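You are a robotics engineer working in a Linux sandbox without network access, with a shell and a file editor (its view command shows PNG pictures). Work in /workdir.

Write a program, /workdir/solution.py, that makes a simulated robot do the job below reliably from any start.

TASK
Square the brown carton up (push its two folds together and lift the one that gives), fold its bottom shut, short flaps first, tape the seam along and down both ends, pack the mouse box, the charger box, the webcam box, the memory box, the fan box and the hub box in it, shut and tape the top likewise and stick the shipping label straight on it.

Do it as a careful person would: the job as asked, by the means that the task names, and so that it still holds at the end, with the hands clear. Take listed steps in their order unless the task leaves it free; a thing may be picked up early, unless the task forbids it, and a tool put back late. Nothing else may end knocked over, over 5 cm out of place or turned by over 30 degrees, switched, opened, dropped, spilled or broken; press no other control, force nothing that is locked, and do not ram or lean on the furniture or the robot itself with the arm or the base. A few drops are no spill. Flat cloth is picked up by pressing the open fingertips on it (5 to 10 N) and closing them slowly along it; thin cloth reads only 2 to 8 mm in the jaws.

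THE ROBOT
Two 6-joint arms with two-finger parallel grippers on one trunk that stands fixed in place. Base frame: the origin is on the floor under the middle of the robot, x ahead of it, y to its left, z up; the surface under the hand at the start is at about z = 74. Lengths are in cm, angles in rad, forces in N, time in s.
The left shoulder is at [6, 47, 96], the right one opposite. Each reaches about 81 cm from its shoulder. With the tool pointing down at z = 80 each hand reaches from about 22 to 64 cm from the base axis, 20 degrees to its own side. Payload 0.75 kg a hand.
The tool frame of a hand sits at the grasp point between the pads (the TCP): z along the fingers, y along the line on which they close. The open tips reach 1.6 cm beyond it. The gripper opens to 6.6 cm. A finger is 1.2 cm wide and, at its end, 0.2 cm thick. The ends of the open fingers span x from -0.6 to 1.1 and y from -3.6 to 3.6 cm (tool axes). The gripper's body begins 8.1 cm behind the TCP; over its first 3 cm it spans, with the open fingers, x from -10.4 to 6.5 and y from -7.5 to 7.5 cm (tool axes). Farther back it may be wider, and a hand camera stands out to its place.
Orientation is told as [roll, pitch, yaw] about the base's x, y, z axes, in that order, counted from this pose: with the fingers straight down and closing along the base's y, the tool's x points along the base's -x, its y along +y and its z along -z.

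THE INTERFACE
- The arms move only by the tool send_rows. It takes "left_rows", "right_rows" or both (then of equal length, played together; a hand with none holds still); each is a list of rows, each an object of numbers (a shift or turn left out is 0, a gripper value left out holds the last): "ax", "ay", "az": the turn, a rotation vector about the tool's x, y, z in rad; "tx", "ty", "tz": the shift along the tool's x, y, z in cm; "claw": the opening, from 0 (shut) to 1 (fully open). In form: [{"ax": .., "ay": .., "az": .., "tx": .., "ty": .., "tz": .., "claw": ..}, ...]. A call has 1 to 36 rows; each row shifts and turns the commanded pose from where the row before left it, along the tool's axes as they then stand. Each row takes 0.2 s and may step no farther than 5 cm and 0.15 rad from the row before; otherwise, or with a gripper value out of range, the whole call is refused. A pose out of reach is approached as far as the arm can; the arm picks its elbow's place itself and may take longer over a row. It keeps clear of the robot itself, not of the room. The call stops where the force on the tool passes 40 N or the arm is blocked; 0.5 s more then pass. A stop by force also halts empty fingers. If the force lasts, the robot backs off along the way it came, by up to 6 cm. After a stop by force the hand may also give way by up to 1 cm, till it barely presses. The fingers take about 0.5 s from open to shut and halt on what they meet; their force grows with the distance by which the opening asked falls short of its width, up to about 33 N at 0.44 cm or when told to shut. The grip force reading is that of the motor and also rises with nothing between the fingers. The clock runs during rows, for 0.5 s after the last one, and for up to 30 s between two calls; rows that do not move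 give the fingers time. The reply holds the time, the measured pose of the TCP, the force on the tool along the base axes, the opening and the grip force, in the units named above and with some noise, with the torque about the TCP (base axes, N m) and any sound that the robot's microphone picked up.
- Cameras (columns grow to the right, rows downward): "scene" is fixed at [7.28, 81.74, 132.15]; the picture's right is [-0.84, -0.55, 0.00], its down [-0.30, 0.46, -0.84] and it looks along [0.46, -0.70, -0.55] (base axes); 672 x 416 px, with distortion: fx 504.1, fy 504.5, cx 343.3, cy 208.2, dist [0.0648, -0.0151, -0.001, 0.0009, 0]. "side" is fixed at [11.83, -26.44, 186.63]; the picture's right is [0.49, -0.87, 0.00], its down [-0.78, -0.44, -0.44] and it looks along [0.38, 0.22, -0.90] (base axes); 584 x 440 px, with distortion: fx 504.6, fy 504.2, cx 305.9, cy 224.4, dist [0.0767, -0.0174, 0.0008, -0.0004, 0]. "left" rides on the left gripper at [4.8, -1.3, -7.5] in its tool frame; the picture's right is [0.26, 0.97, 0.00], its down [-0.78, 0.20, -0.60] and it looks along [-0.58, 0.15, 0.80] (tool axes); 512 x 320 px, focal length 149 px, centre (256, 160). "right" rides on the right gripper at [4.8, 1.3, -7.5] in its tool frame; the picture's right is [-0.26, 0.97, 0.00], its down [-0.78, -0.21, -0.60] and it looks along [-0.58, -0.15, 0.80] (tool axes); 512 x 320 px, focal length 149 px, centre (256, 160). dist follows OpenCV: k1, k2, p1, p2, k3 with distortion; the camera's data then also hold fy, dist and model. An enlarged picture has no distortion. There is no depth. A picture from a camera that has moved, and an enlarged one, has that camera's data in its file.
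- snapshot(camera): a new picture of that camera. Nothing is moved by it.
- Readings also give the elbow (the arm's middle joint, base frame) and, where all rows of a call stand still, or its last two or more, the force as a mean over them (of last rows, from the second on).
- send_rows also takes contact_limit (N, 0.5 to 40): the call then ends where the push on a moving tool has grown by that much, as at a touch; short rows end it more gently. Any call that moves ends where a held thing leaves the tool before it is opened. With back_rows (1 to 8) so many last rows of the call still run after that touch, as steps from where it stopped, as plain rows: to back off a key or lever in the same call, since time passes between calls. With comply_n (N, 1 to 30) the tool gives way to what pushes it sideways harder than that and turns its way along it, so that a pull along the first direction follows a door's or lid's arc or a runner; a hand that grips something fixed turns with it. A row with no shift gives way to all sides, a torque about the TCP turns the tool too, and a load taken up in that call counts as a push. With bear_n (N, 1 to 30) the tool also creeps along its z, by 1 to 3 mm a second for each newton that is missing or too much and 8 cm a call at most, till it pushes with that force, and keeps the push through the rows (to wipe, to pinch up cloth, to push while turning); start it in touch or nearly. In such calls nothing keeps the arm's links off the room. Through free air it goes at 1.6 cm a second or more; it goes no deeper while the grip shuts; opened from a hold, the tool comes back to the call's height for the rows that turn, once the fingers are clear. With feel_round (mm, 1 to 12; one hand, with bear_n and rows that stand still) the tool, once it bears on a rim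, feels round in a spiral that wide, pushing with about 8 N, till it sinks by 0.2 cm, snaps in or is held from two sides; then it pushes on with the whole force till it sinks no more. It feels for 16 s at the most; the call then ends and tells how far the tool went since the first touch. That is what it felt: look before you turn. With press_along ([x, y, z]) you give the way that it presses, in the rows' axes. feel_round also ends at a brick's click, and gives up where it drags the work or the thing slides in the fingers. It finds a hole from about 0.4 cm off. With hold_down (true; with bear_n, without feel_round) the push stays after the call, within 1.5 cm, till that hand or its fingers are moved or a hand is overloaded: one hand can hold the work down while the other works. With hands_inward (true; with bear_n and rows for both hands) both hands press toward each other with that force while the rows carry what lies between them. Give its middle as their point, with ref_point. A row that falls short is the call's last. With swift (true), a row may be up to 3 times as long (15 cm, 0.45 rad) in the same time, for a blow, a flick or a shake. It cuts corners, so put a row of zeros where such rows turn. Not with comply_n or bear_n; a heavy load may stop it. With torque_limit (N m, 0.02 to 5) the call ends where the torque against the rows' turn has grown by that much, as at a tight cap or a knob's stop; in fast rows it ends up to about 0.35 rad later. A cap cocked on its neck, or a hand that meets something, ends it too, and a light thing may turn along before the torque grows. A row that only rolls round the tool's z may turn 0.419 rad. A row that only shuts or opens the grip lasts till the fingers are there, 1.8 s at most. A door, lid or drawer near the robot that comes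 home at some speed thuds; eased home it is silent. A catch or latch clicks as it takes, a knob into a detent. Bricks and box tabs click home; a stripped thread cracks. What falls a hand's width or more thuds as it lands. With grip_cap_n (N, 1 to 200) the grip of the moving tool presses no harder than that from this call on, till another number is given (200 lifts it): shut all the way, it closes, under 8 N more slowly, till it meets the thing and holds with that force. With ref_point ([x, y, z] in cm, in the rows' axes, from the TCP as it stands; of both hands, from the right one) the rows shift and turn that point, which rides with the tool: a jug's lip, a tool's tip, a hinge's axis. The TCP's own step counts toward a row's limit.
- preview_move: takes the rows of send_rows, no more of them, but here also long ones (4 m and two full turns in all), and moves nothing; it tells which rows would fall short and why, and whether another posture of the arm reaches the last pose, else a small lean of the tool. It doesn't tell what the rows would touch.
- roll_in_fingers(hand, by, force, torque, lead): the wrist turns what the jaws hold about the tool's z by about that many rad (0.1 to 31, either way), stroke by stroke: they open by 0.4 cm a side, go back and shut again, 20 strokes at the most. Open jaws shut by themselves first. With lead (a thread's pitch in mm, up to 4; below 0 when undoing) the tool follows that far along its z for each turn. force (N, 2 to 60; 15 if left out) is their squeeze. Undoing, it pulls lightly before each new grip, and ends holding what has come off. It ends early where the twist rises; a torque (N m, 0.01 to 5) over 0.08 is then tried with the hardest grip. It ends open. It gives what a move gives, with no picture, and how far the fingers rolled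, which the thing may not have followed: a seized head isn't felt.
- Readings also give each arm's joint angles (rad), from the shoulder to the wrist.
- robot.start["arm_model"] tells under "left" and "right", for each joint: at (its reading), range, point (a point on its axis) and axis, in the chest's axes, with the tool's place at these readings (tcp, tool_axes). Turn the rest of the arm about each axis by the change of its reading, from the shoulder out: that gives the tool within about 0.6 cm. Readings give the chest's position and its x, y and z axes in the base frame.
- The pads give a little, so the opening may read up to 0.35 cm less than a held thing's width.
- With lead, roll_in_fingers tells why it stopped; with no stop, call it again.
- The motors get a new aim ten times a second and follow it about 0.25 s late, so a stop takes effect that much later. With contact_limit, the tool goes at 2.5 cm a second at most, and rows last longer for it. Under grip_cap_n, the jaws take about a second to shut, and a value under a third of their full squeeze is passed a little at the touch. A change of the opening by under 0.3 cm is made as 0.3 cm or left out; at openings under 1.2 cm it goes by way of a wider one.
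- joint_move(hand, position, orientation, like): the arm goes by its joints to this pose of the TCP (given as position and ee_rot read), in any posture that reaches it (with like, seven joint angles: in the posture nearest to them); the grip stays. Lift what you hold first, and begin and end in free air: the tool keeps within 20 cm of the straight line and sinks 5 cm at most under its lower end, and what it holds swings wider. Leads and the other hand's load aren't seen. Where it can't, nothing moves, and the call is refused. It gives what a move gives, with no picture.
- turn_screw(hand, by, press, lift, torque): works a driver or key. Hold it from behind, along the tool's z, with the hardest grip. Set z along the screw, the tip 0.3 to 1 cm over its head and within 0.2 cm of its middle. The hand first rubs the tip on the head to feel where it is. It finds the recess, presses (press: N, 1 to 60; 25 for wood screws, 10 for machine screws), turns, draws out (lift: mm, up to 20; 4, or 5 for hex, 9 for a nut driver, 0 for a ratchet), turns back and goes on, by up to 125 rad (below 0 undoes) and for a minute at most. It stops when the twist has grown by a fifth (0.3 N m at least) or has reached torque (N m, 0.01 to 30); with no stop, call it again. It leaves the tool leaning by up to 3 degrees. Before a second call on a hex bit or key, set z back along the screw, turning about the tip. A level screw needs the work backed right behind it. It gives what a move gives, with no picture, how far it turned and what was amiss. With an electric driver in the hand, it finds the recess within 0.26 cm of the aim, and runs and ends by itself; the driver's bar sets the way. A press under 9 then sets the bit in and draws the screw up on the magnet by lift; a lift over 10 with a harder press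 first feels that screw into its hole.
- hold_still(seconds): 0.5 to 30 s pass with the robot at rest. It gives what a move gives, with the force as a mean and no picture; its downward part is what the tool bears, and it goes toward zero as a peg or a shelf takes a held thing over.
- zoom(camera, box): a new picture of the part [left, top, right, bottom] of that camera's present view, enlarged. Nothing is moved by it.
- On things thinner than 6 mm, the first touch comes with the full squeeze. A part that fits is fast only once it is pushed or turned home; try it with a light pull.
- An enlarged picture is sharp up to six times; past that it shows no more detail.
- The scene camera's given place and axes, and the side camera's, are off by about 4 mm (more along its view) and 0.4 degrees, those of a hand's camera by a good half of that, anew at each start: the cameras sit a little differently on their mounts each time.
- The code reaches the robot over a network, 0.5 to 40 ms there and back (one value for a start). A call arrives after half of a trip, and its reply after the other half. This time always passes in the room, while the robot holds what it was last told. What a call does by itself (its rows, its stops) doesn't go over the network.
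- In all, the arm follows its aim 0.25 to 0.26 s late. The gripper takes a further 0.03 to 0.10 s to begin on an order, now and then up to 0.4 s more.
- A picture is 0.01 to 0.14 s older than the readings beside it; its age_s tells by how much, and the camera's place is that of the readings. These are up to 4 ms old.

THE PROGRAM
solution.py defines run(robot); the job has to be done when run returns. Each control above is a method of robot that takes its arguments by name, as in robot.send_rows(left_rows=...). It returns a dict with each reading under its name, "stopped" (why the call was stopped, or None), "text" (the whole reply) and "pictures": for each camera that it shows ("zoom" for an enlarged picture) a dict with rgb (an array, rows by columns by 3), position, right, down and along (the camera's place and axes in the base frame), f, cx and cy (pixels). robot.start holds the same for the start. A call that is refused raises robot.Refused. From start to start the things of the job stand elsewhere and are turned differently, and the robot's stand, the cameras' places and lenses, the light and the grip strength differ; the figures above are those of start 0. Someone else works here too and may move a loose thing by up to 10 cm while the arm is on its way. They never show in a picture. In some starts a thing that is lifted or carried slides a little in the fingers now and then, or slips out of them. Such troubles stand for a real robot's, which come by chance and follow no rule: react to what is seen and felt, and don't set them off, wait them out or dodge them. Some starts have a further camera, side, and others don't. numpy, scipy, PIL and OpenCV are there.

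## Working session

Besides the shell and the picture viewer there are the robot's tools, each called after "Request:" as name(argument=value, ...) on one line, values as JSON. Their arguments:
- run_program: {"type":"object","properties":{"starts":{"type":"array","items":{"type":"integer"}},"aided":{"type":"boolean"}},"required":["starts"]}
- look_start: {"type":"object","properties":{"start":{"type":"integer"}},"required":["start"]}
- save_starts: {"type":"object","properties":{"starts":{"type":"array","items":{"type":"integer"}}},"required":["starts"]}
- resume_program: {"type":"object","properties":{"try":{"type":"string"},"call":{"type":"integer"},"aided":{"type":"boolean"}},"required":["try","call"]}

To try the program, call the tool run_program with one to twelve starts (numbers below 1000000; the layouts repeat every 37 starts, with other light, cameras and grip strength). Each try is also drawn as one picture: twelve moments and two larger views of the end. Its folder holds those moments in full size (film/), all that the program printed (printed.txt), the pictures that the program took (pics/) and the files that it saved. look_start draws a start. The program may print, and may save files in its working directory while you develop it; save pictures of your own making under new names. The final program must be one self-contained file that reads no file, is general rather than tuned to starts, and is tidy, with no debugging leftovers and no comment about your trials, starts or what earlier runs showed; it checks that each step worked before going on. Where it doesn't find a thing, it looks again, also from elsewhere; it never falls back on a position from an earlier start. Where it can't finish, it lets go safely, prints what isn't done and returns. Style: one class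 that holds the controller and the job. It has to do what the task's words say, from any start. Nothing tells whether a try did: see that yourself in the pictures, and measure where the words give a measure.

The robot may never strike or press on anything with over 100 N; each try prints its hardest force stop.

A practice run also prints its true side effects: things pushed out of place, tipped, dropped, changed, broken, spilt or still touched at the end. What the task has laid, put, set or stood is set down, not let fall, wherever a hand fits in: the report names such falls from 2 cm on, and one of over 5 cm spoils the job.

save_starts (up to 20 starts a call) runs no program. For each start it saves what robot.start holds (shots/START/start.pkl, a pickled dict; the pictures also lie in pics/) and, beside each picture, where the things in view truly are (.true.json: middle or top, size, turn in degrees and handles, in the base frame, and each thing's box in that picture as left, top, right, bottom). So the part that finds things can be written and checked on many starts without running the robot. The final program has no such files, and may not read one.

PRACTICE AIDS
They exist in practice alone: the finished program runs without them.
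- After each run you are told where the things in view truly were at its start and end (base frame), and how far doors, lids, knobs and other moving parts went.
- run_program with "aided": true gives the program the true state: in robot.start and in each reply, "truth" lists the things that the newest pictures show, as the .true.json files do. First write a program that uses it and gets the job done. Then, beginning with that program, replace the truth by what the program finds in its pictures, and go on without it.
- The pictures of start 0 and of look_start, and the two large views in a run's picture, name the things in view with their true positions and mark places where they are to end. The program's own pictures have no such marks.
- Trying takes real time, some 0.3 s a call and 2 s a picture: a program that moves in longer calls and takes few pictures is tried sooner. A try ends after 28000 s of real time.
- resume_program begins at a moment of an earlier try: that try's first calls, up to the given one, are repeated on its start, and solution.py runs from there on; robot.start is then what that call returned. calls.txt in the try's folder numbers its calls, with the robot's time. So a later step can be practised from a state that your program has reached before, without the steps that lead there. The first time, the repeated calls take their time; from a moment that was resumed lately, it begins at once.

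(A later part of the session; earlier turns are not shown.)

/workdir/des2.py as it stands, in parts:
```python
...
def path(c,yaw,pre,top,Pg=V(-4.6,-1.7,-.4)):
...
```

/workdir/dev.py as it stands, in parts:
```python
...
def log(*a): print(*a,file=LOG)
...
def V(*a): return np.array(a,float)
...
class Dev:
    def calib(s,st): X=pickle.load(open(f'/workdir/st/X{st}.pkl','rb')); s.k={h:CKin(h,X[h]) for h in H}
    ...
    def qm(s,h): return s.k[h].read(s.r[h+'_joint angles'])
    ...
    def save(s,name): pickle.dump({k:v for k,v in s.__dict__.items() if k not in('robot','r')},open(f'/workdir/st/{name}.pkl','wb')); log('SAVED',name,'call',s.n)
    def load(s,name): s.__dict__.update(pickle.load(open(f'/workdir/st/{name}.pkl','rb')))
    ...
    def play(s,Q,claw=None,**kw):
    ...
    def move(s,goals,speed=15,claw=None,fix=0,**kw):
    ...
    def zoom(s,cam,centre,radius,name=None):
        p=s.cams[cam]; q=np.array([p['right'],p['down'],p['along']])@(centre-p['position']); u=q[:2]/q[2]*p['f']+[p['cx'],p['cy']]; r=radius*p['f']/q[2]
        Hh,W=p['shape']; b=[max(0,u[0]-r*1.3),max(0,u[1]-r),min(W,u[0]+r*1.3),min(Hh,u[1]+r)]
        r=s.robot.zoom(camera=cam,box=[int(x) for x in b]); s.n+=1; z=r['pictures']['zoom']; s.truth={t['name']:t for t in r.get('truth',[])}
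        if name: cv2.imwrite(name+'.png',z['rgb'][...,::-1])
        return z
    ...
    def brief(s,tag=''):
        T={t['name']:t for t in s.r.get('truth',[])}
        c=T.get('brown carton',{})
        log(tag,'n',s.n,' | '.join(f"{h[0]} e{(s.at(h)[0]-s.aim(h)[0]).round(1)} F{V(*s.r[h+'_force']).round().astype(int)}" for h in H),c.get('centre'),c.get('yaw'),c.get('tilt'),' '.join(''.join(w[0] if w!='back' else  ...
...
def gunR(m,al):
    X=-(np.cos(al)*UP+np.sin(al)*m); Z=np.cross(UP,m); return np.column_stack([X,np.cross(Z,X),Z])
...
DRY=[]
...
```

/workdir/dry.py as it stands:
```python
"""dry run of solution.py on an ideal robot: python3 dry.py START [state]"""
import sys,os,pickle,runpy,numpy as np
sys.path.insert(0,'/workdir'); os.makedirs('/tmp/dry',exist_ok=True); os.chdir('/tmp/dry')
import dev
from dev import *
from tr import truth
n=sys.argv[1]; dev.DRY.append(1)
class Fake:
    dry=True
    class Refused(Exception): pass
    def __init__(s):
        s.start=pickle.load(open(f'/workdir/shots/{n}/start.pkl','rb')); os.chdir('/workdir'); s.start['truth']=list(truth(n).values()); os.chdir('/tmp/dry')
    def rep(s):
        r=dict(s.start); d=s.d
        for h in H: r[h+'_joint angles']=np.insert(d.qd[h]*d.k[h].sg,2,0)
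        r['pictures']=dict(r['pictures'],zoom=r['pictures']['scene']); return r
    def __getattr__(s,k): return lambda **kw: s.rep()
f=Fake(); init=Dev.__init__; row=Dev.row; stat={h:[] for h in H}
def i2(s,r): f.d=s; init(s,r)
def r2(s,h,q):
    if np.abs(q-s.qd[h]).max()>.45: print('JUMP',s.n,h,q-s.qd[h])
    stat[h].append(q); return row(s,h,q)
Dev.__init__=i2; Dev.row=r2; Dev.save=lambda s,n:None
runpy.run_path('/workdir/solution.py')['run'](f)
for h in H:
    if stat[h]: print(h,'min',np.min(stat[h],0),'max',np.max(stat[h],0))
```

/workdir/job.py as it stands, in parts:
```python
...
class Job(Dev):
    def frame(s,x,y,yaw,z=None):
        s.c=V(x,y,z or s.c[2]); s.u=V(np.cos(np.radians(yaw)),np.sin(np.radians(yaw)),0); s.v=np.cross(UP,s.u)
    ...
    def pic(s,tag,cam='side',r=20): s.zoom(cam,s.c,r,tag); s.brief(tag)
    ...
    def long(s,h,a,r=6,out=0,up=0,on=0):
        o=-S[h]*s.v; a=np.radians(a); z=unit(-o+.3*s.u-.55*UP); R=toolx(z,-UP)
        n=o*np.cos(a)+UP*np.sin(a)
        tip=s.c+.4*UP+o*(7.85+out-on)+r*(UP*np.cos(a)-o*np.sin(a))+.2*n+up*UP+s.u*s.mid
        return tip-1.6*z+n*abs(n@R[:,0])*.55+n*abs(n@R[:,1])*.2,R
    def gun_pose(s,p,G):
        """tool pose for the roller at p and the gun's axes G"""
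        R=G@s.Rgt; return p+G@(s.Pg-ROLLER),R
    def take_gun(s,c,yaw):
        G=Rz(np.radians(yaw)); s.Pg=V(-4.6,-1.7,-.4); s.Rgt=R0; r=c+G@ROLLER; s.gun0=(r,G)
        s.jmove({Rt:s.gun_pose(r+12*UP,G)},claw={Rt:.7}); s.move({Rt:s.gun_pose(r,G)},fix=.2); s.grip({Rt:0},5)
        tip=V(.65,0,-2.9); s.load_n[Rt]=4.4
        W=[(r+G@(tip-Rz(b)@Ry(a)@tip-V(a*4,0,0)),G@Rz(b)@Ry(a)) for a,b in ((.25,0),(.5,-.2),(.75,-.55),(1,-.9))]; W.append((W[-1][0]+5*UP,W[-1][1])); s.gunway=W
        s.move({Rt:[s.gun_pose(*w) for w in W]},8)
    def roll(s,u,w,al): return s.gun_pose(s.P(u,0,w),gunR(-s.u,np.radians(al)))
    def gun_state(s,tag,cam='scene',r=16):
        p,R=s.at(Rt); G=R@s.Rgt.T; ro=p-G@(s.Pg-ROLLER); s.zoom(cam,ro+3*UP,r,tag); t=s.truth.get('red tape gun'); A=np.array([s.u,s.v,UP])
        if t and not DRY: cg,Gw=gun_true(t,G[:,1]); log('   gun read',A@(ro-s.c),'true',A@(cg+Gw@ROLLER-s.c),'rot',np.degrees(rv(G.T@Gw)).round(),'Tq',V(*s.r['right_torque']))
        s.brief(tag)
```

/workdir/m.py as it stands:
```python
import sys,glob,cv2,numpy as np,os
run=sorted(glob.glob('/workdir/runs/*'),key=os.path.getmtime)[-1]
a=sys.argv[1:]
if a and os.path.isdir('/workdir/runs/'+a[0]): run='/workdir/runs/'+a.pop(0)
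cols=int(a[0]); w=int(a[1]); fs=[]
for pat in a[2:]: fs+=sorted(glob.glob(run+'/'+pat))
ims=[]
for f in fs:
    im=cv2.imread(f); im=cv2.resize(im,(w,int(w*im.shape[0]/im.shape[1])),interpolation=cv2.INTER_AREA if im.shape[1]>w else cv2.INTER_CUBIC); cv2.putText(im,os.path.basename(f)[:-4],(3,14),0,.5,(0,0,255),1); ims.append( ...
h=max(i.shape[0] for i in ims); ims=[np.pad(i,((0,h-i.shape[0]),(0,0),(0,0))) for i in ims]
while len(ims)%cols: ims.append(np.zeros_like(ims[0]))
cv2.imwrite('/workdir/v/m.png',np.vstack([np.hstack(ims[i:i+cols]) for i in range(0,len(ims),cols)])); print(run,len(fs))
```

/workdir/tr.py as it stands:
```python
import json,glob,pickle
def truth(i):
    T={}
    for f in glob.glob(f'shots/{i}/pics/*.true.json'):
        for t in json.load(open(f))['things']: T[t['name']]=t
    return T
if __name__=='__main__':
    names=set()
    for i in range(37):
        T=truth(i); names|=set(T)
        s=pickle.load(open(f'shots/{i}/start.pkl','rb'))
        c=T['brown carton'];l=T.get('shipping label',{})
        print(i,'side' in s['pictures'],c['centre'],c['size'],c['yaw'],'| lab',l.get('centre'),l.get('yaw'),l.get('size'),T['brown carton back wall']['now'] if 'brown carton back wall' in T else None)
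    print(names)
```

Request:
resume_program(try="040_start4", call=149, aided=true)

```text
start 4: the program ran to its end; ended at 408 s after 38 calls; force stops 0; side effects: parcel back bottom is still touched; parcel front bottom is still touched; parcel gun is still touched; parcel gun does not stay where it was left; picture: runs/042_start4/film.png
truly, at the start (base frame, cm): brown carton middle [44.5, 1.3, 74.2], turned -91.0 degrees; mouse box middle [33.2, 18.3, 75.9], turned -71.0 degrees; brown carton inside top [40.0, 1.3, 82.3], turned -91.0 degrees; charger box middle [42.4, 34.0, 75.7], turned -69.0 degrees; webcam box middle [63.4, 16.1, 76.3], turned -46.0 degrees; memory box middle [45.3, 21.3, 75.0], turned 156.0 degrees; fan box middle [65.4, -11.1, 75.2], turned 79.0 degrees; hub box middle [55.2, 27.7, 75.2], turned -3.0 degrees; shipping label middle [64.2, -56.7, 81.5], turned -97.0 degrees; brown carton back bottom flap middle [35.2, -14.6, 75.1], turned to 0.0 degrees (shut 90.0, open 0.0); brown carton back wall middle [44.3, -14.7, 75.1], turned to 178.0 degrees (shut 90.0, open 0.0); brown carton front bottom flap middle [35.3, 1.4, 74.2], turned to 0.0 degrees (shut 90.0, open 0.0); brown carton left bottom flap middle [35.8, 4.4, 74.8], turned to 0.0 degrees (shut 90.0, open 0.0); brown carton left wall middle [44.5, 4.3, 74.8], turned to 2.0 degrees (shut 90.0, open 0.0); brown carton back top flap middle [53.4, -14.8, 75.1], turned to 0.0 degrees (shut 90.0, open 0.0); brown carton left top flap middle [53.3, 4.2, 74.8], turned to 0.0 degrees (shut 90.0, open 0.0)
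truly, at the end (base frame, cm): brown carton middle [39.1, -13.3, 87.1], turned -2.0 degrees; mouse box middle [32.8, 18.7, 75.9], turned -70.0 degrees; brown carton inside top [39.4, -5.1, 91.6], turned -2.0 degrees; charger box middle [42.4, 34.0, 75.7], turned -69.0 degrees; webcam box middle [63.4, 16.2, 76.3], turned -47.0 degrees; memory box middle [45.3, 21.3, 75.0], turned 156.0 degrees; fan box middle [65.4, -11.1, 75.2], turned 79.0 degrees; hub box middle [55.2, 27.7, 75.2], turned -3.0 degrees; shipping label middle [64.2, -56.7, 81.5], turned -97.0 degrees; brown carton back bottom flap middle [39.5, -1.0, 92.2], turned to 90.3 degrees (shut 90.0, open 0.0); brown carton front bottom flap middle [39.2, -9.2, 92.1], turned to 90.2 degrees (shut 90.0, open 0.0); brown carton left bottom flap middle [32.2, -4.9, 91.8], turned to 90.0 degrees (shut 90.0, open 0.0); red tape gun middle [57.7, -3.7, 102.3], turned 6.0 degrees; brown carton right bottom flap middle [46.5, -5.3, 91.8], turned to 90.0 degrees (shut 90.0, open 0.0); brown carton back wall middle [39.6, 3.1, 87.1], turned to 90.1 degrees (shut 90.0, open 0.0); brown carton left wall middle [28.2, -4.8, 87.1], turned to 89.9 degrees (shut 90.0, open 0.0)
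truly, parts that move: brown carton back bottom flap turns from 90 (shut) to 0 (open) degrees: 0 at the start, -0.9 to 90.3 on the way, 90.3 at the end; brown carton back wall turns from 90 (shut) to 0 (open) degrees: 178 at the start, 79.3 to 178 on the way, 90.1 at the end; brown carton front bottom flap turns from 90 (shut) to 0 (open) degrees: 0 at the start, 0 to 90.2 on the way, 90.2 at the end; brown carton left bottom flap turns from 90 (shut) to 0 (open) degrees: 0 at the start, 0 to 143.5 on the way, 90 at the end; brown carton left wall turns from 90 (shut) to 0 (open) degrees: 2 at the start, 2 to 100.7 on the way, 89.9 at the end; brown carton back top flap turns from 90 (shut) to 0 (open) degrees: 0 at the start, 0 to 0.8 on the way, 0.6 at the end; brown carton left top flap turns from 90 (shut) to 0 (open) degrees: 0 at the start, 0 to 0.7 on the way, 0.6 at the end; brown carton right bottom flap turns from 90 (shut) to 0 (open) degrees: 0.1 at the start, 0.1 to 141.5 on the way, 90 at the end
```

```bash
cd /workdir && ./lg | cut -c1-220; python3 m.py 4 400 inright.png outright.png a.png l0.png l1.png l4.png g0.png g1.png
```

```text
resync None [ 0.32  1.35  0.25  0.09 -0.44 -0.04]
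25 n 158 l e[ 0.2  0.  -0.2] F[0 1 4] | r e[ 0.3 -0.7 -0.1] F[-5 -9  0] [30.6, -1.6, 87.2] -95.0 90 kbf=0 kw=92 fbf=0 lbf=84 lw=88 rbf=25 rw=88
inright n 161 l e[ 0.1 -0.2 -0.2] F[0 0 3] | r e[-0.   0.2  0.5] F[4 8 0] [30.5, -1.9, 87.1] -95.0 90 kbf=-0 ktf=1 kw=92 lbf=84 rbf=141 rtf=-0 rw=88
outright n 163 l e[ 0.1 -0.2 -0.2] F[-1  2  4] | r e[ 0.2 -0.2 -0.1] F[ 0  0 -3] [30.5, -1.9, 87.1] -95.0 90 kbf=-0 kw=92 fbf=0 lbf=84 lw=88 rbf=83 rw=88
SAVED t2 call 163
a n 168 l e[-0.1 -0.  -0.2] F[ 0  0 -4] | r e[-0.1 -0.1 -0.1] F[3 2 1] [38.8, -12.0, 87.1] 0.0 90 kbf=-0 kw=92 fbf=0 lbf=84 ltf=1 lw=88 rbf=83
{'left': array([-0.6 , -0.02,  1.92, -1.28,  0.6 ,  1.46]), 'right': array([ 0.47, -0.12,  2.04,  1.14,  0.78, -1.56])}
l0 n 171 l e[-0.  0.  0.] F[0 1 2] | r e[-0.  -0.1  0.1] F[2 0 3] [38.8, -12.0, 87.1] 0.0 90 kbf=-0 kw=92 fbf=0 lbf=84 lw=88 rbf=83 rw=88
l1 n 173 l e[0.7 0.6 0.4] F[-4 12  3] | r e[ 0.6 -0.6  0.3] F[ -4 -12   3] [39.0, -12.0, 87.1] -1.0 90 kbf=24 kw=90 fbf=25 lbf=84 lw=90 rbf=84 rw=90
l2 n 174 l e[0.4 0.  1.1] F[ 1 -1  8] | r e[0.3 0.1 0.9] F[1 0 8] [39.2, -11.9, 87.1] -2.0 90 kbf=79 kw=90 fbf=83 lbf=89 lw=90 rbf=89 rw=90
l3 n 175 l e[0.4 0.1 1.2] F[-3  8  7] | r e[ 0.2 -0.   0.4] F[0 2 5] [39.1, -13.0, 87.1] -2.0 90 kbf=90 kw=90 fbf=90 lbf=90 lw=90 rbf=90 rw=90
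l4 n 177 l e[0.4 0.  1.1] F[-2  6  6] | r e[-0.1  0.  -0.1] F[ 5  3 -1] [39.1, -13.1, 87.1] -2.0 90 kbf=90 kw=90 fbf=90 lbf=90 lw=90 rbf=90 rw=90
SAVED t3 call 177
fix right [ 0.1   0.25  0.22  0.51 -0.25 -0.56] [ 0.18 -0.14  0.2 ]
fix right [-0.3  -0.27 -0.07 -0.69  0.21  0.53] [-0.11  0.28 -0.17]
   gun read [ 14.98 -46.07 -10.82] true [ 14.66 -45.84 -11.24] rot [0. 1. 0.] Tq [ 0.01  0.06 -0.1 ]
g0 n 184 l e[ 0.4 -0.1  1.1] F[-1  4  7] | r e[-0.  -0.1 -0.1] F[ 0 -1 -9] [39.1, -13.3, 87.1] -2.0 90 kbf=90 kw=90 fbf=90 lbf=90 lw=90 rbf=90
{'left': array([-0.87,  0.48,  1.72, -1.95,  0.34,  2.07]), 'right': array([-0.08,  0.79,  0.97,  0.7 ,  2.04,  0.99])}
fix right [-0.02  0.29  0.14 -0.18 -0.13 -0.73] [-0.08 -0.01  0.49]
{'left': array([-0.87,  0.48,  1.72, -1.95,  0.34,  2.07]), 'right': array([0.48, 0.79, 1.  , 1.59, 1.13, 1.18])}
   gun read [16.07  0.07 -3.97] true [16.01  0.4  -4.31] rot [-0.  1. -0.] Tq [0.08 0.22 0.04]
g1 n 187 l e[ 0.3 -0.2  1.1] F[-1  4  6] | r e[0. 0. 0.] F[ 0  0 -3] [39.1, -13.3, 87.1] -2.0 90 kbf=90 kw=90 fbf=90 lbf=90 lw=90 rbf=90
SAVED t4 call 187
/workdir/runs/042_start4 8
```

View /workdir/v/m.png

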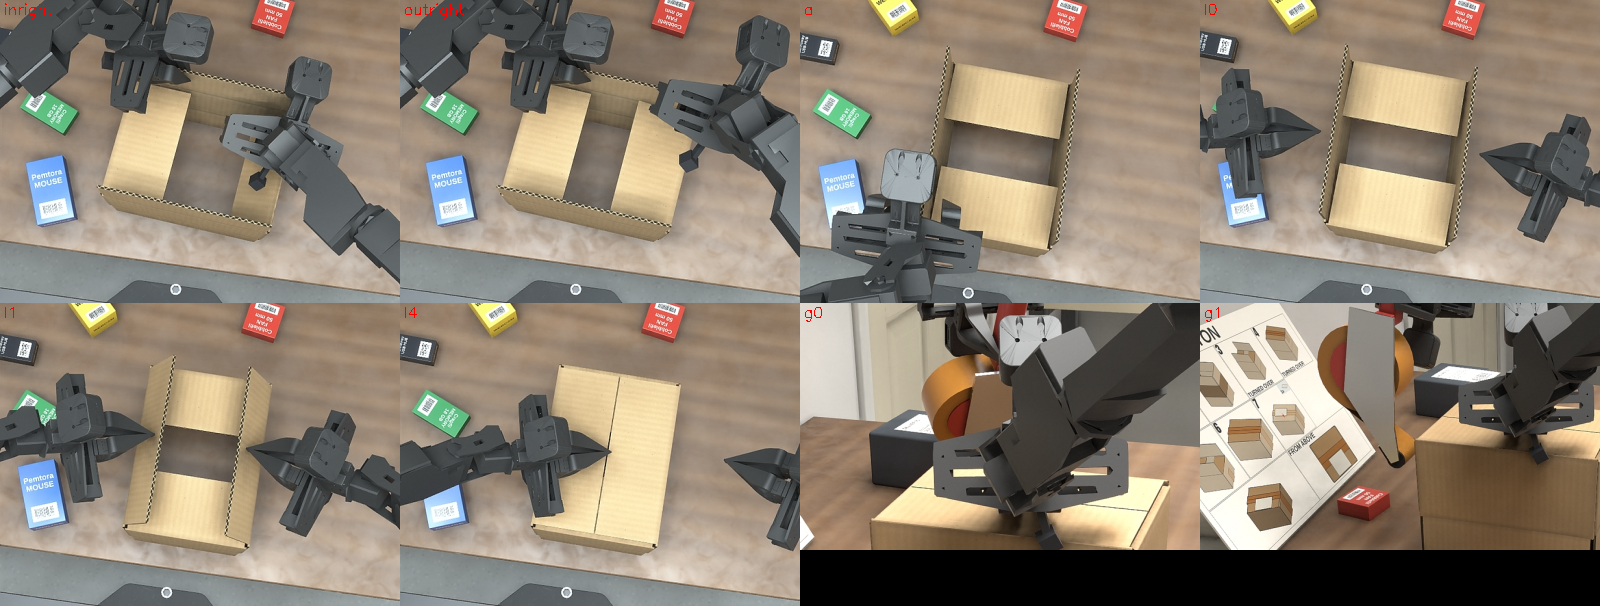

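```bash
cd /workdir && cp solution.py s_turn.py
cat > solution.py <<'E'
import sys; sys.path.insert(0,'/workdir')
from job import *
def run(robot):
    d=Job(robot); d.load('t4'); d.calib(4); d.frame(39.35,-5.3,-2,92.4)
    d.move({Rt:d.roll(13.5,-5,10)},6,fix=.2); d.gun_state('a',r=9)
    d.move({Rt:d.roll(12.1,-5,10)},2); d.gun_state('b',r=9)
    d.move({Rt:d.roll(12.1,-2.5,10)},3); d.gun_state('c',r=9)
    d.move({Rt:d.roll(12.1,0,10)},3); d.gun_state('d',r=9)
    d.move({Rt:[d.roll(11.3+.8*np.cos(a),.8*np.sin(a),10+a*10) for a in (.4,.8,1.2,1.57)]},3); d.gun_state('e',r=9)
    d.move({Rt:d.roll(8,.8,30)},3); d.gun_state('f',r=9); d.save('t5')
    d.move({Rt:d.roll(5,.8,30)},3); d.gun_state('g',r=9); d.pic('h',r=16)
    log(d.truth.keys())
E
python3 dry.py 4 2>&1 | tail -3
```

```text
right min [0.47 0.19 1.1  1.61 0.99 0.51] max [0.65 0.74 1.84 1.82 1.13 1.15]
```

Request:
resume_program(try="042_start4", call=187, aided=true)

```text
start 4: the program ran to its end; ended at 424 s after 15 calls; force stops 0; side effects: parcel back bottom is still touched; parcel gun is still touched; picture: runs/043_start4/film.png
truly, at the start (base frame, cm): brown carton middle [44.5, 1.3, 74.2], turned -91.0 degrees; mouse box middle [33.2, 18.3, 75.9], turned -71.0 degrees; brown carton inside top [40.0, 1.3, 82.3], turned -91.0 degrees; charger box middle [42.4, 34.0, 75.7], turned -69.0 degrees; webcam box middle [63.4, 16.1, 76.3], turned -46.0 degrees; memory box middle [45.3, 21.3, 75.0], turned 156.0 degrees; fan box middle [65.4, -11.1, 75.2], turned 79.0 degrees; hub box middle [55.2, 27.7, 75.2], turned -3.0 degrees; shipping label middle [64.2, -56.7, 81.5], turned -97.0 degrees; brown carton back bottom flap middle [35.2, -14.6, 75.1], turned to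 0.0 degrees (shut 90.0, open 0.0); brown carton back wall middle [44.3, -14.7, 75.1], turned to 178.0 degrees (shut 90.0, open 0.0); brown carton front bottom flap middle [35.3, 1.4, 74.2], turned to 0.0 degrees (shut 90.0, open 0.0); brown carton left bottom flap middle [35.8, 4.4, 74.8], turned to 0.0 degrees (shut 90.0, open 0.0); brown carton left wall middle [44.5, 4.3, 74.8], turned to 2.0 degrees (shut 90.0, open 0.0); brown carton back top flap middle [53.4, -14.8, 75.1], turned to 0.0 degrees (shut 90.0, open 0.0); brown carton left top flap middle [53.3, 4.2, 74.8], turned to 0.0 degrees (shut 90.0, open 0.0)
truly, at the end (base frame, cm): brown carton middle [39.1, -13.1, 87.1], turned -2.0 degrees; mouse box middle [32.8, 18.7, 75.9], turned -70.0 degrees; brown carton inside top [39.3, -4.9, 91.6], turned -2.0 degrees; charger box middle [42.4, 34.0, 75.7], turned -69.0 degrees; webcam box middle [63.4, 16.2, 76.3], turned -47.0 degrees; memory box middle [45.3, 21.3, 75.0], turned 156.0 degrees; fan box middle [65.4, -11.1, 75.2], turned 79.0 degrees; hub box middle [55.2, 27.7, 75.2], turned -3.0 degrees; shipping label middle [64.2, -56.7, 81.5], turned -97.0 degrees; brown carton back bottom flap middle [39.5, -0.8, 92.3], turned to 88.2 degrees (shut 90.0, open 0.0); brown carton front bottom flap middle [39.2, -10.2, 95.1], turned to 44.8 degrees (shut 90.0, open 0.0); brown carton left bottom flap middle [32.2, -4.7, 91.8], turned to 89.6 degrees (shut 90.0, open 0.0); red tape gun middle [41.5, -5.2, 109.2], turned 3.0 degrees; brown carton right bottom flap middle [46.5, -5.1, 91.8], turned to 89.6 degrees (shut 90.0, open 0.0); brown carton back wall middle [39.6, 3.3, 87.1], turned to 90.4 degrees (shut 90.0, open 0.0); brown carton left wall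 middle [28.2, -4.6, 87.1], turned to 89.6 degrees (shut 90.0, open 0.0)
truly, parts that move: brown carton back bottom flap turns from 90 (shut) to 0 (open) degrees: 0 at the start, -0.8 to 90.3 on the way, 88.2 at the end; brown carton back wall turns from 90 (shut) to 0 (open) degrees: 178 at the start, 90.1 to 178 on the way, 90.4 at the end; brown carton front bottom flap turns from 90 (shut) to 0 (open) degrees: 0 at the start, 0 to 90.2 on the way, 44.8 at the end; brown carton left bottom flap turns from 90 (shut) to 0 (open) degrees: 0 at the start, 0 to 94.7 on the way, 89.6 at the end; brown carton left wall turns from 90 (shut) to 0 (open) degrees: 2 at the start, 2 to 89.9 on the way, 89.6 at the end; brown carton back top flap turns from 90 (shut) to 0 (open) degrees: 0 at the start, 0 to 0.7 on the way, 0.6 at the end; brown carton left top flap turns from 90 (shut) to 0 (open) degrees: 0 at the start, 0 to 0.6 on the way, 0.6 at the end; brown carton right bottom flap turns from 90 (shut) to 0 (open) degrees: 0.1 at the start, 0.1 to 141.5 on the way, 89.6 at the end
```

```bash
cd /workdir && ./lg | cut -c1-220; python3 m.py 4 400 '?.png'
```

```text
STOP 188 stopped in row 3 (right hand): the arm was blocked; the commanded pose is now the measured one
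   gun read [ 12.93  -0.57 -11.42] true [ 12.81  -0.34 -11.79] rot [-0.  1. -0.] Tq [0.07 0.14 0.02]
a n 189 l e[ 0.4 -0.2  1.2] F[-2  2  4] | r e[0. 0. 0.] F[-7 -4 -3] [39.1, -13.3, 87.1] -2.0 90 kbf=90 kw=90 fbf=90 lbf=90 lw=90 rbf=90
   gun read [12.63  0.59 -3.21] true [12.49  0.64 -3.46] rot [-0.  1. -0.] Tq [ 0.01 -0.05  0.1 ]
b n 191 l e[ 0.5 -0.2  1.3] F[ 2 -2  2] | r e[-0.1  0.1  1.8] F[10  4 -6] [39.1, -13.1, 87.1] -2.0 90 kbf=89 kw=90 fbf=53 lbf=90 lw=90 rbf=90
   gun read [12.69  0.55 -0.6 ] true [12.77  0.88 -0.89] rot [0. 1. 0.] Tq [ 0.08 -0.11  0.08]
c n 193 l e[ 0.5 -0.2  1.3] F[ 2 -2  2] | r e[-0.1  0.1  1.9] F[ 3  0 -7] [39.1, -13.1, 87.1] -2.0 90 kbf=89 kw=90 fbf=53 lbf=90 lw=90 rbf=90
   gun read [12.25  0.51  1.86] true [12.13  0.87  1.56] rot [-0.  1. -0.] Tq [0.08 0.16 0.11]
d n 195 l e[ 0.5 -0.2  1.3] F[ 2 -2  2] | r e[-0.3  0.1  1.9] F[ 1  0 -8] [39.1, -13.1, 87.1] -2.0 90 kbf=88 kw=90 fbf=53 lbf=90 lw=90 rbf=90
   gun read [11.3   0.6   2.65] true [11.13  0.84  2.29] rot [-0.  1. -1.] Tq [-0.02  0.2   0.15]
e n 197 l e[ 0.5 -0.2  1.3] F[ 1 -1  2] | r e[-0.3  0.1  1.8] F[ 8  4 -4] [39.1, -13.1, 87.1] -2.0 90 kbf=88 kw=90 fbf=53 lbf=90 lw=90 rbf=90
   gun read [7.96 0.53 2.6 ] true [7.86 0.75 2.15] rot [-0.  1. -0.] Tq [0.01 0.22 0.13]
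f n 199 l e[ 0.5 -0.2  1.4] F[ 1 -1  1] | r e[-0.3  0.1  1.7] F[ 8  4 -6] [39.1, -13.1, 87.1] -2.0 90 kbf=88 kw=90 fbf=45 lbf=90 lw=90 rbf=90
SAVED t5 call 199
   gun read [5.04 0.63 2.42] true [5.07 0.71 2.07] rot [-0.  1. -0.] Tq [0.   0.2  0.09]
g n 201 l e[ 0.5 -0.2  1.4] F[ 1 -1  1] | r e[-0.2  0.1  1.5] F[ 7  4 -5] [39.1, -13.1, 87.1] -2.0 90 kbf=88 kw=90 fbf=45 lbf=90 lw=90 rbf=90
h n 202 l e[ 0.5 -0.2  1.4] F[ 1 -1  1] | r e[-0.2  0.1  1.5] F[ 7  4 -5] [39.1, -13.1, 87.1] -2.0 90 kbf=88 kw=90 fbf=45 lbf=90 lw=90 rbf=90
dict_keys(['brown carton', 'mouse box', 'brown carton inside', 'charger box', 'webcam box', 'memory box', 'fan box', 'hub box', 'shipping label', 'brown carton back bottom flap', 'brown carton front bottom flap', 'brown 
/workdir/runs/043_start4 8
```

View /workdir/v/m.png

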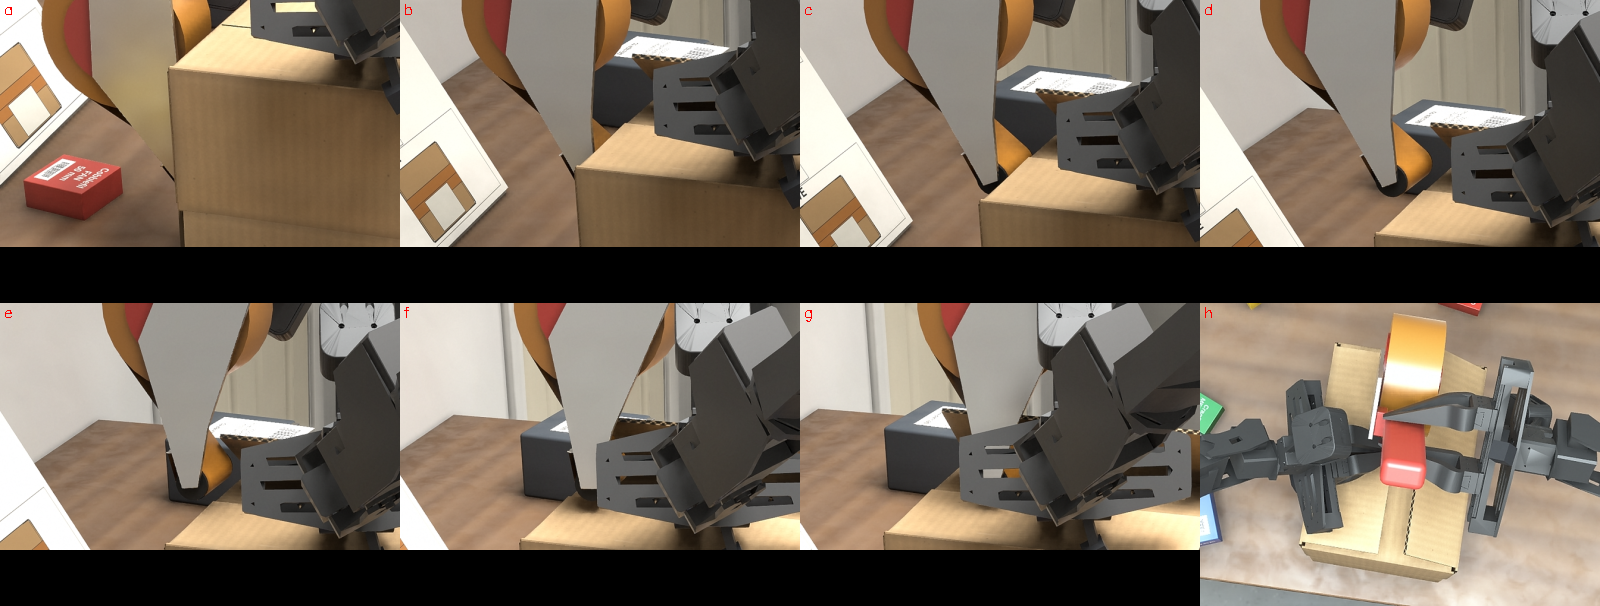

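```bash
cd /workdir && tail -22 runs/043_start4/calls.txt | cut -c1-200; tail -8 runs/042_start4/calls.txt | cut -c1-200; python3 -c "
import pickle
d=pickle.load(open('st/t4.pkl','rb')); print(d['qd'],d['cmd'],d['bias'],d['way'],d['c'])
"
```

```text
181 396.5 s send_rows
182 398.5 s send_rows
183 403.2 s send_rows
184 403.3 s zoom
185 407.2 s send_rows
186 408.2 s send_rows
187 408.2 s zoom
188 409.6 s send_rows
189 409.7 s zoom
190 413.9 s send_rows
191 413.9 s zoom
192 415.6 s send_rows
193 415.6 s zoom
194 417.2 s send_rows
195 417.2 s zoom
196 420.2 s send_rows
197 420.2 s zoom
198 422.4 s send_rows
199 422.4 s zoom
200 424.2 s send_rows
201 424.2 s zoom
202 424.3 s zoom
180 395.6 s send_rows
181 396.5 s send_rows
182 398.5 s send_rows
183 403.2 s send_rows
184 403.3 s zoom
185 407.2 s send_rows
186 408.2 s send_rows
187 408.2 s zoom
{'left': array([-0.86946198,  0.48005691,  1.72032553, -1.9492258 ,  0.34382084,
        2.07082669]), 'right': array([0.47971893, 0.78511425, 1.00050731, 1.58684998, 1.13368145,
       1.18428796])} {'left': (array([40.06328733, -3.30686352, 93.99397305]), array([[-0.20574398,  0.93043176,  0.30325922],
       [ 0.39211213,  0.36230551, -0.84556655],
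       [-0.89661446, -0.05505861, -0.43937576]])), 'right': (array([ 53.42162758,  -1.7120057 , 106.44887881]), array([[-0.21470653,  0.97564938, -0.04482628],
       [ 0.04636207,  0.0560261 ,  0.99735231],
       [ 0.97557761,  0.21205981, -0.05726229]]))} {'left': array([-0., -0.,  0., -0., -0., -0.]), 'right': array([-3.79239786e-05,  5.10997639e-03,  2.53614441e-03, -3.18528302e-03,
       -2.32735932e-03, -1.27164550e-02])} {'left': array([-1.,  1., -1.,  1., -1., -1.]), 'right': array([ 1.,  1.,  1., -1., -1., -1.])} [39.2 -3.8 91.8]
```

View /workdir/runs/043_start4/film.png

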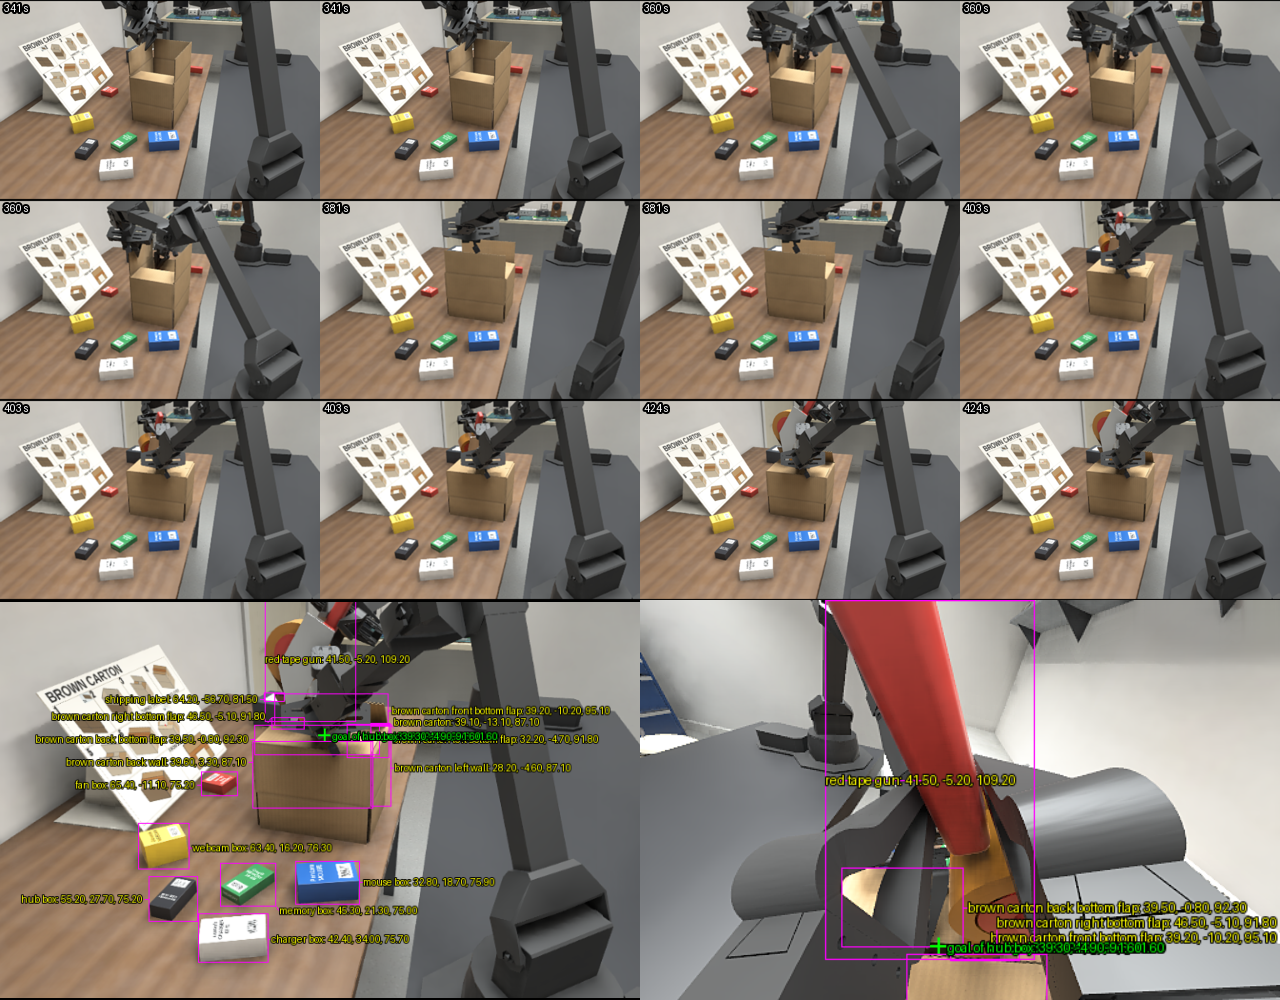

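```bash
cd /workdir && cat > solution.py <<'E'
import sys; sys.path.insert(0,'/workdir')
from job import *
def run(robot):
    d=Job(robot); d.load('t4'); d.calib(4); d.frame(39.35,-5.3,-2,92.4)
    log(d.qd[Rt],d.qm(Rt),d.r['right_position'],d.cmd[Rt][0])
    for i in range(2):
        d.play({Rt:[d.qd[Rt]]*2}); log(d.qd[Rt],d.qm(Rt),d.r['right_position'],d.cmd[Rt][0],d.r['right_force'])
    for u,w in ((15.2,-4.7),(14.4,-4.9),(13.5,-5)):
        d.move({Rt:d.roll(u,w,10)},6); log(d.qd[Rt],d.qm(Rt),d.r['right_position'],d.cmd[Rt][0],d.r['right_force'])
    log(d.r['text'])
E
```

```text
(no output)
```

Request:
resume_program(try="042_start4", call=187, aided=true)

```text
start 4: the program ran to its end; ended at 414 s after 5 calls; force stops 0; side effects: parcel back bottom is still touched; parcel gun is still touched; picture: runs/044_start4/film.png
truly, at the start (base frame, cm): brown carton middle [44.5, 1.3, 74.2], turned -91.0 degrees; mouse box middle [33.2, 18.3, 75.9], turned -71.0 degrees; brown carton inside top [40.0, 1.3, 82.3], turned -91.0 degrees; charger box middle [42.4, 34.0, 75.7], turned -69.0 degrees; webcam box middle [63.4, 16.1, 76.3], turned -46.0 degrees; memory box middle [45.3, 21.3, 75.0], turned 156.0 degrees; fan box middle [65.4, -11.1, 75.2], turned 79.0 degrees; hub box middle [55.2, 27.7, 75.2], turned -3.0 degrees; shipping label middle [64.2, -56.7, 81.5], turned -97.0 degrees; brown carton back bottom flap middle [35.2, -14.6, 75.1], turned to 0.0 degrees (shut 90.0, open 0.0); brown carton back wall middle [44.3, -14.7, 75.1], turned to 178.0 degrees (shut 90.0, open 0.0); brown carton front bottom flap middle [35.3, 1.4, 74.2], turned to 0.0 degrees (shut 90.0, open 0.0); brown carton left bottom flap middle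 [35.8, 4.4, 74.8], turned to 0.0 degrees (shut 90.0, open 0.0); brown carton left wall middle [44.5, 4.3, 74.8], turned to 2.0 degrees (shut 90.0, open 0.0); brown carton back top flap middle [53.4, -14.8, 75.1], turned to 0.0 degrees (shut 90.0, open 0.0); brown carton left top flap middle [53.3, 4.2, 74.8], turned to 0.0 degrees (shut 90.0, open 0.0)
truly, at the end (base frame, cm): brown carton middle [39.1, -13.3, 87.1], turned -2.0 degrees; mouse box middle [32.8, 18.7, 75.9], turned -70.0 degrees; brown carton inside top [39.4, -5.2, 91.6], turned -2.0 degrees; charger box middle [42.4, 34.0, 75.7], turned -69.0 degrees; webcam box middle [63.4, 16.2, 76.3], turned -47.0 degrees; memory box middle [45.3, 21.3, 75.0], turned 156.0 degrees; fan box middle [65.4, -11.1, 75.2], turned 79.0 degrees; hub box middle [55.2, 27.7, 75.2], turned -3.0 degrees; shipping label middle [64.2, -56.7, 81.5], turned -97.0 degrees; brown carton back bottom flap middle [39.5, -1.1, 92.2], turned to 89.7 degrees (shut 90.0, open 0.0); brown carton front bottom flap middle [39.2, -9.3, 92.2], turned to 89.4 degrees (shut 90.0, open 0.0); brown carton left bottom flap middle [32.3, -5.0, 91.8], turned to 89.7 degrees (shut 90.0, open 0.0); red tape gun middle [55.7, -6.0, 103.8], turned 11.0 degrees; brown carton right bottom flap middle [46.5, -5.4, 91.8], turned to 89.7 degrees (shut 90.0, open 0.0); brown carton back wall middle [39.6, 3.0, 87.2], turned to 90.2 degrees (shut 90.0, open 0.0); brown carton left wall middle [28.2, -4.8, 87.1], turned to 89.8 degrees (shut 90.0, open 0.0)
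truly, parts that move: brown carton back bottom flap turns from 90 (shut) to 0 (open) degrees: 0 at the start, 0 to 90.3 on the way, 89.7 at the end; brown carton back wall turns from 90 (shut) to 0 (open) degrees: 178 at the start, 90.1 to 178 on the way, 90.2 at the end; brown carton front bottom flap turns from 90 (shut) to 0 (open) degrees: 0 at the start, 0 to 90.2 on the way, 89.4 at the end; brown carton left bottom flap turns from 90 (shut) to 0 (open) degrees: 0 at the start, 0 to 90 on the way, 89.7 at the end; brown carton left wall turns from 90 (shut) to 0 (open) degrees: 2 at the start, 2 to 89.9 on the way, 89.8 at the end; brown carton back top flap turns from 90 (shut) to 0 (open) degrees: 0 at the start, 0 to 0 on the way, 0 at the end; brown carton left top flap turns from 90 (shut) to 0 (open) degrees: 0 at the start, 0 to 0 on the way, 0 at the end; brown carton right bottom flap turns from 90 (shut) to 0 (open) degrees: 90 at the start, 89.7 to 90 on the way, 89.7 at the end
```

```bash
cd /workdir && ./lg | cut -c1-260
```

```text
[0.48 0.79 1.   1.59 1.13 1.18] [0.48 0.79 1.   1.59 1.13 1.18] [53.6, -1.78, 105.13] [ 53.42  -1.71 106.45]
[0.48 0.79 1.   1.59 1.13 1.18] [0.48 0.79 1.   1.59 1.13 1.18] [53.58, -1.8, 105.05] [ 53.42  -1.71 106.45] [0.6, 0.4, -1.4]
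[0.48 0.79 1.   1.59 1.13 1.18] [0.48 0.79 1.   1.59 1.13 1.18] [53.58, -1.8, 105.0] [ 53.42  -1.71 106.45] [-0.4, 0.5, -1.9]
[0.46 0.7  1.16 1.63 1.13 1.1 ] [0.45 0.78 1.15 1.63 1.13 1.1 ] [53.69, -3.77, 101.04] [ 52.68  -4.29 108.92] [20.0, 10.7, -10.9]
STOP 191 stopped in row 1 (right hand): the arm was blocked; the commanded pose is now the measured one
[0.46 0.77 1.2  1.63 1.13 1.08] [0.46 0.77 1.2  1.63 1.13 1.08] [52.77, -3.73, 99.05] [52.72 -3.71 99.08] [-5.8, -2.8, -3.3]
[0.47 0.65 1.26 1.66 1.13 1.04] [0.47 0.63 1.26 1.68 1.12 1.04] [51.38, -4.05, 106.66] [ 50.55  -3.93 108.86] [9.8, 5.3, -4.2]
t: 413.7
left_position: [40.41, -3.09, 94.4]
left_ee_rot: [-0.141, -1.12, -1.066]
left_force: [-1.2, 2.2, 3.8]
left_torque: [0.11, -0.05, 0.1]
left_width: 0.0
left_finger_force: 24.1
left_joint angles: [0.866, 0.469, 0.0, 1.705, 1.95, 0.347, -2.065]
left_elbow: [18.29, 32.59, 119.99]
right_position: [51.38, -4.05, 106.66]
right_ee_rot: [1.37, 1.363, -0.19]
right_force: [9.8, 5.3, -4.2]
right_torque: [0.08, 0.14, 0.11]
right_width: 2.18
right_finger_force: 33.0
right_joint angles: [0.468, 0.628, 0.0, 1.257, 1.681, 1.121, 1.037]
right_elbow: [26.1, -36.89, 116.81]
right joints allow a turn about the tool's z of: [1.92, -4.014]
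chest position: [0.0, 0.02, 96.0]
chest axes: [[1.0, 0.0, 0.0], [0.0, 1.0, -0.0001], [0.0, 0.0001, 1.0]]
stops so far: 1
```

```bash
cd /workdir
cat > solution.py <<'E'
import sys; sys.path.insert(0,'/workdir')
from job import *
def run(robot):
    d=Job(robot); d.load('t3'); d.calib(4); d.frame(39.35,-5.2,-2,91.8)
    d.move({L:d.long(L,90,4.5,on=6,up=-1)},3); d.brief('hold')
    d.take_gun(V(42.6,-42.5,76.9),-3); d.zoom('scene',d.c,20)
    if not DRY:
        T=d.truth; c=(V(*T['brown carton']['centre'])+V(*T['brown carton back wall']['centre']))/2; d.frame(c[0],c[1],T['brown carton']['yaw'],92.4); log(d.c)
    d.move({Rt:[d.gun_pose(V(52,-24,91),gunR(-d.u,.17)),d.roll(13.8,-1,10)]},10); d.gun_state('0',r=9)
    d.move({Rt:d.roll(13.5,-5,10)},6); d.gun_state('a',r=9); d.save('t4')
    d.move({Rt:d.roll(12.1,-5,10)},2); d.gun_state('b',r=9)
    d.move({Rt:d.roll(12.1,-2.5,10)},3); d.gun_state('c',r=9)
    d.move({Rt:d.roll(12.1,0,10)},3); d.gun_state('d',r=9)
    d.move({Rt:[d.roll(11.3+.8*np.cos(a),.8*np.sin(a),10+a*10) for a in (.4,.8,1.2,1.57)]},3); d.gun_state('e',r=9)
    d.move({Rt:d.roll(8,.8,30)},3); d.gun_state('f',r=9); d.save('t5')
    d.move({Rt:d.roll(5,.8,30)},3); d.gun_state('g',r=9); d.pic('h',r=16)
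E
python3 dry.py 4 2>&1 | tail -3; python3 - <<'E'
from tr import truth
for i in range(37):
    T=truth(str(i)); g=T.get('red tape gun'); l=T.get('shipping label'); c=T.get('brown carton')
    print(i,g and (g['centre'][:2],g['yaw']),l and l['centre'][:2],c and (c['centre'][:2],c['yaw']),end=' || ' if i%2==0 else '\n')
E
```

```text
left min [-0.89  0.49  1.61 -1.92  0.34  1.94] max [-0.87  0.54  1.69 -1.81  0.35  2.04]
right min [-0.08 -0.07  0.97 -0.09  0.56 -1.73] max [0.66 0.84 2.22 1.83 2.04 1.15]
0 None [47.0, -50.6] ([39.1, 2.4], -73.0) || 1 None [49.6, -48.4] ([38.3, 0.1], -60.0)
2 ([45.2, -20.8], -5.0) [57.3, -41.5] ([42.0, 12.6], -89.0) || 3 None [61.4, -43.8] ([42.5, 5.9], -77.0)
4 None [64.2, -56.7] ([44.5, 1.3], -91.0) || 5 None [48.9, -55.9] ([41.7, -3.6], -82.0)
6 None [53.5, -37.5] ([43.0, 13.0], -90.0) || 7 None [61.9, -39.9] ([38.3, 10.3], -70.0)
8 None [53.5, -42.5] ([43.0, 8.0], -90.0) || 9 None [47.3, -32.7] ([40.9, 15.3], -82.0)
10 None [62.4, -37.4] ([41.1, 10.6], -91.0) || 11 ([44.9, -22.5], 0.0) [53.5, -37.5] ([43.0, 13.0], -90.0)
12 None [57.4, -37.9] ([42.7, 14.2], -79.0) || 13 None [53.5, -37.5] ([43.0, 13.0], -90.0)
14 None [59.3, -50.2] ([47.0, 4.5], -83.0) || 15 None [55.5, -49.7] None
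16 None [53.5, -37.5] ([43.0, 13.0], -90.0) || 17 None [57.7, -50.2] ([38.0, 1.4], -70.0)
18 None [54.1, -50.1] ([39.7, 4.2], -82.0) || 19 ([42.2, -20.9], -7.0) [43.7, -37.6] ([29.0, 15.2], -82.0)
20 None [47.0, -41.0] ([44.6, 18.7], -95.0) || 21 None [62.7, -38.5] ([41.9, 10.7], -77.0)
22 None [53.5, -52.5] None || 23 None [54.4, -45.6] ([32.9, 5.0], -71.0)
24 None [51.9, -41.0] ([43.0, 11.5], -75.0) || 25 None [59.0, -46.9] ([47.7, -1.1], -126.0)
26 None [58.5, -42.5] ([48.0, 8.0], -90.0) || 27 None [54.1, -37.0] None
28 None [63.7, -44.0] ([47.4, 8.8], -98.0) || 29 None [37.5, -44.7] ([29.1, 9.5], -84.0)
30 None [43.2, -32.7] ([45.2, 17.3], -92.0) || 31 None [47.4, -51.8] ([38.7, 2.1], -83.0)
32 None [58.5, -37.5] ([48.0, 13.0], -90.0) || 33 None [53.5, -47.5] ([43.0, 3.0], -90.0)
34 ([44.9, -22.5], 0.0) [53.5, -37.5] ([43.0, 13.0], -90.0) || 35 None [54.6, -40.7] ([37.7, 14.5], -68.0)
36 None [67.1, -38.8] ([48.6, 2.2], -83.0) || 
```

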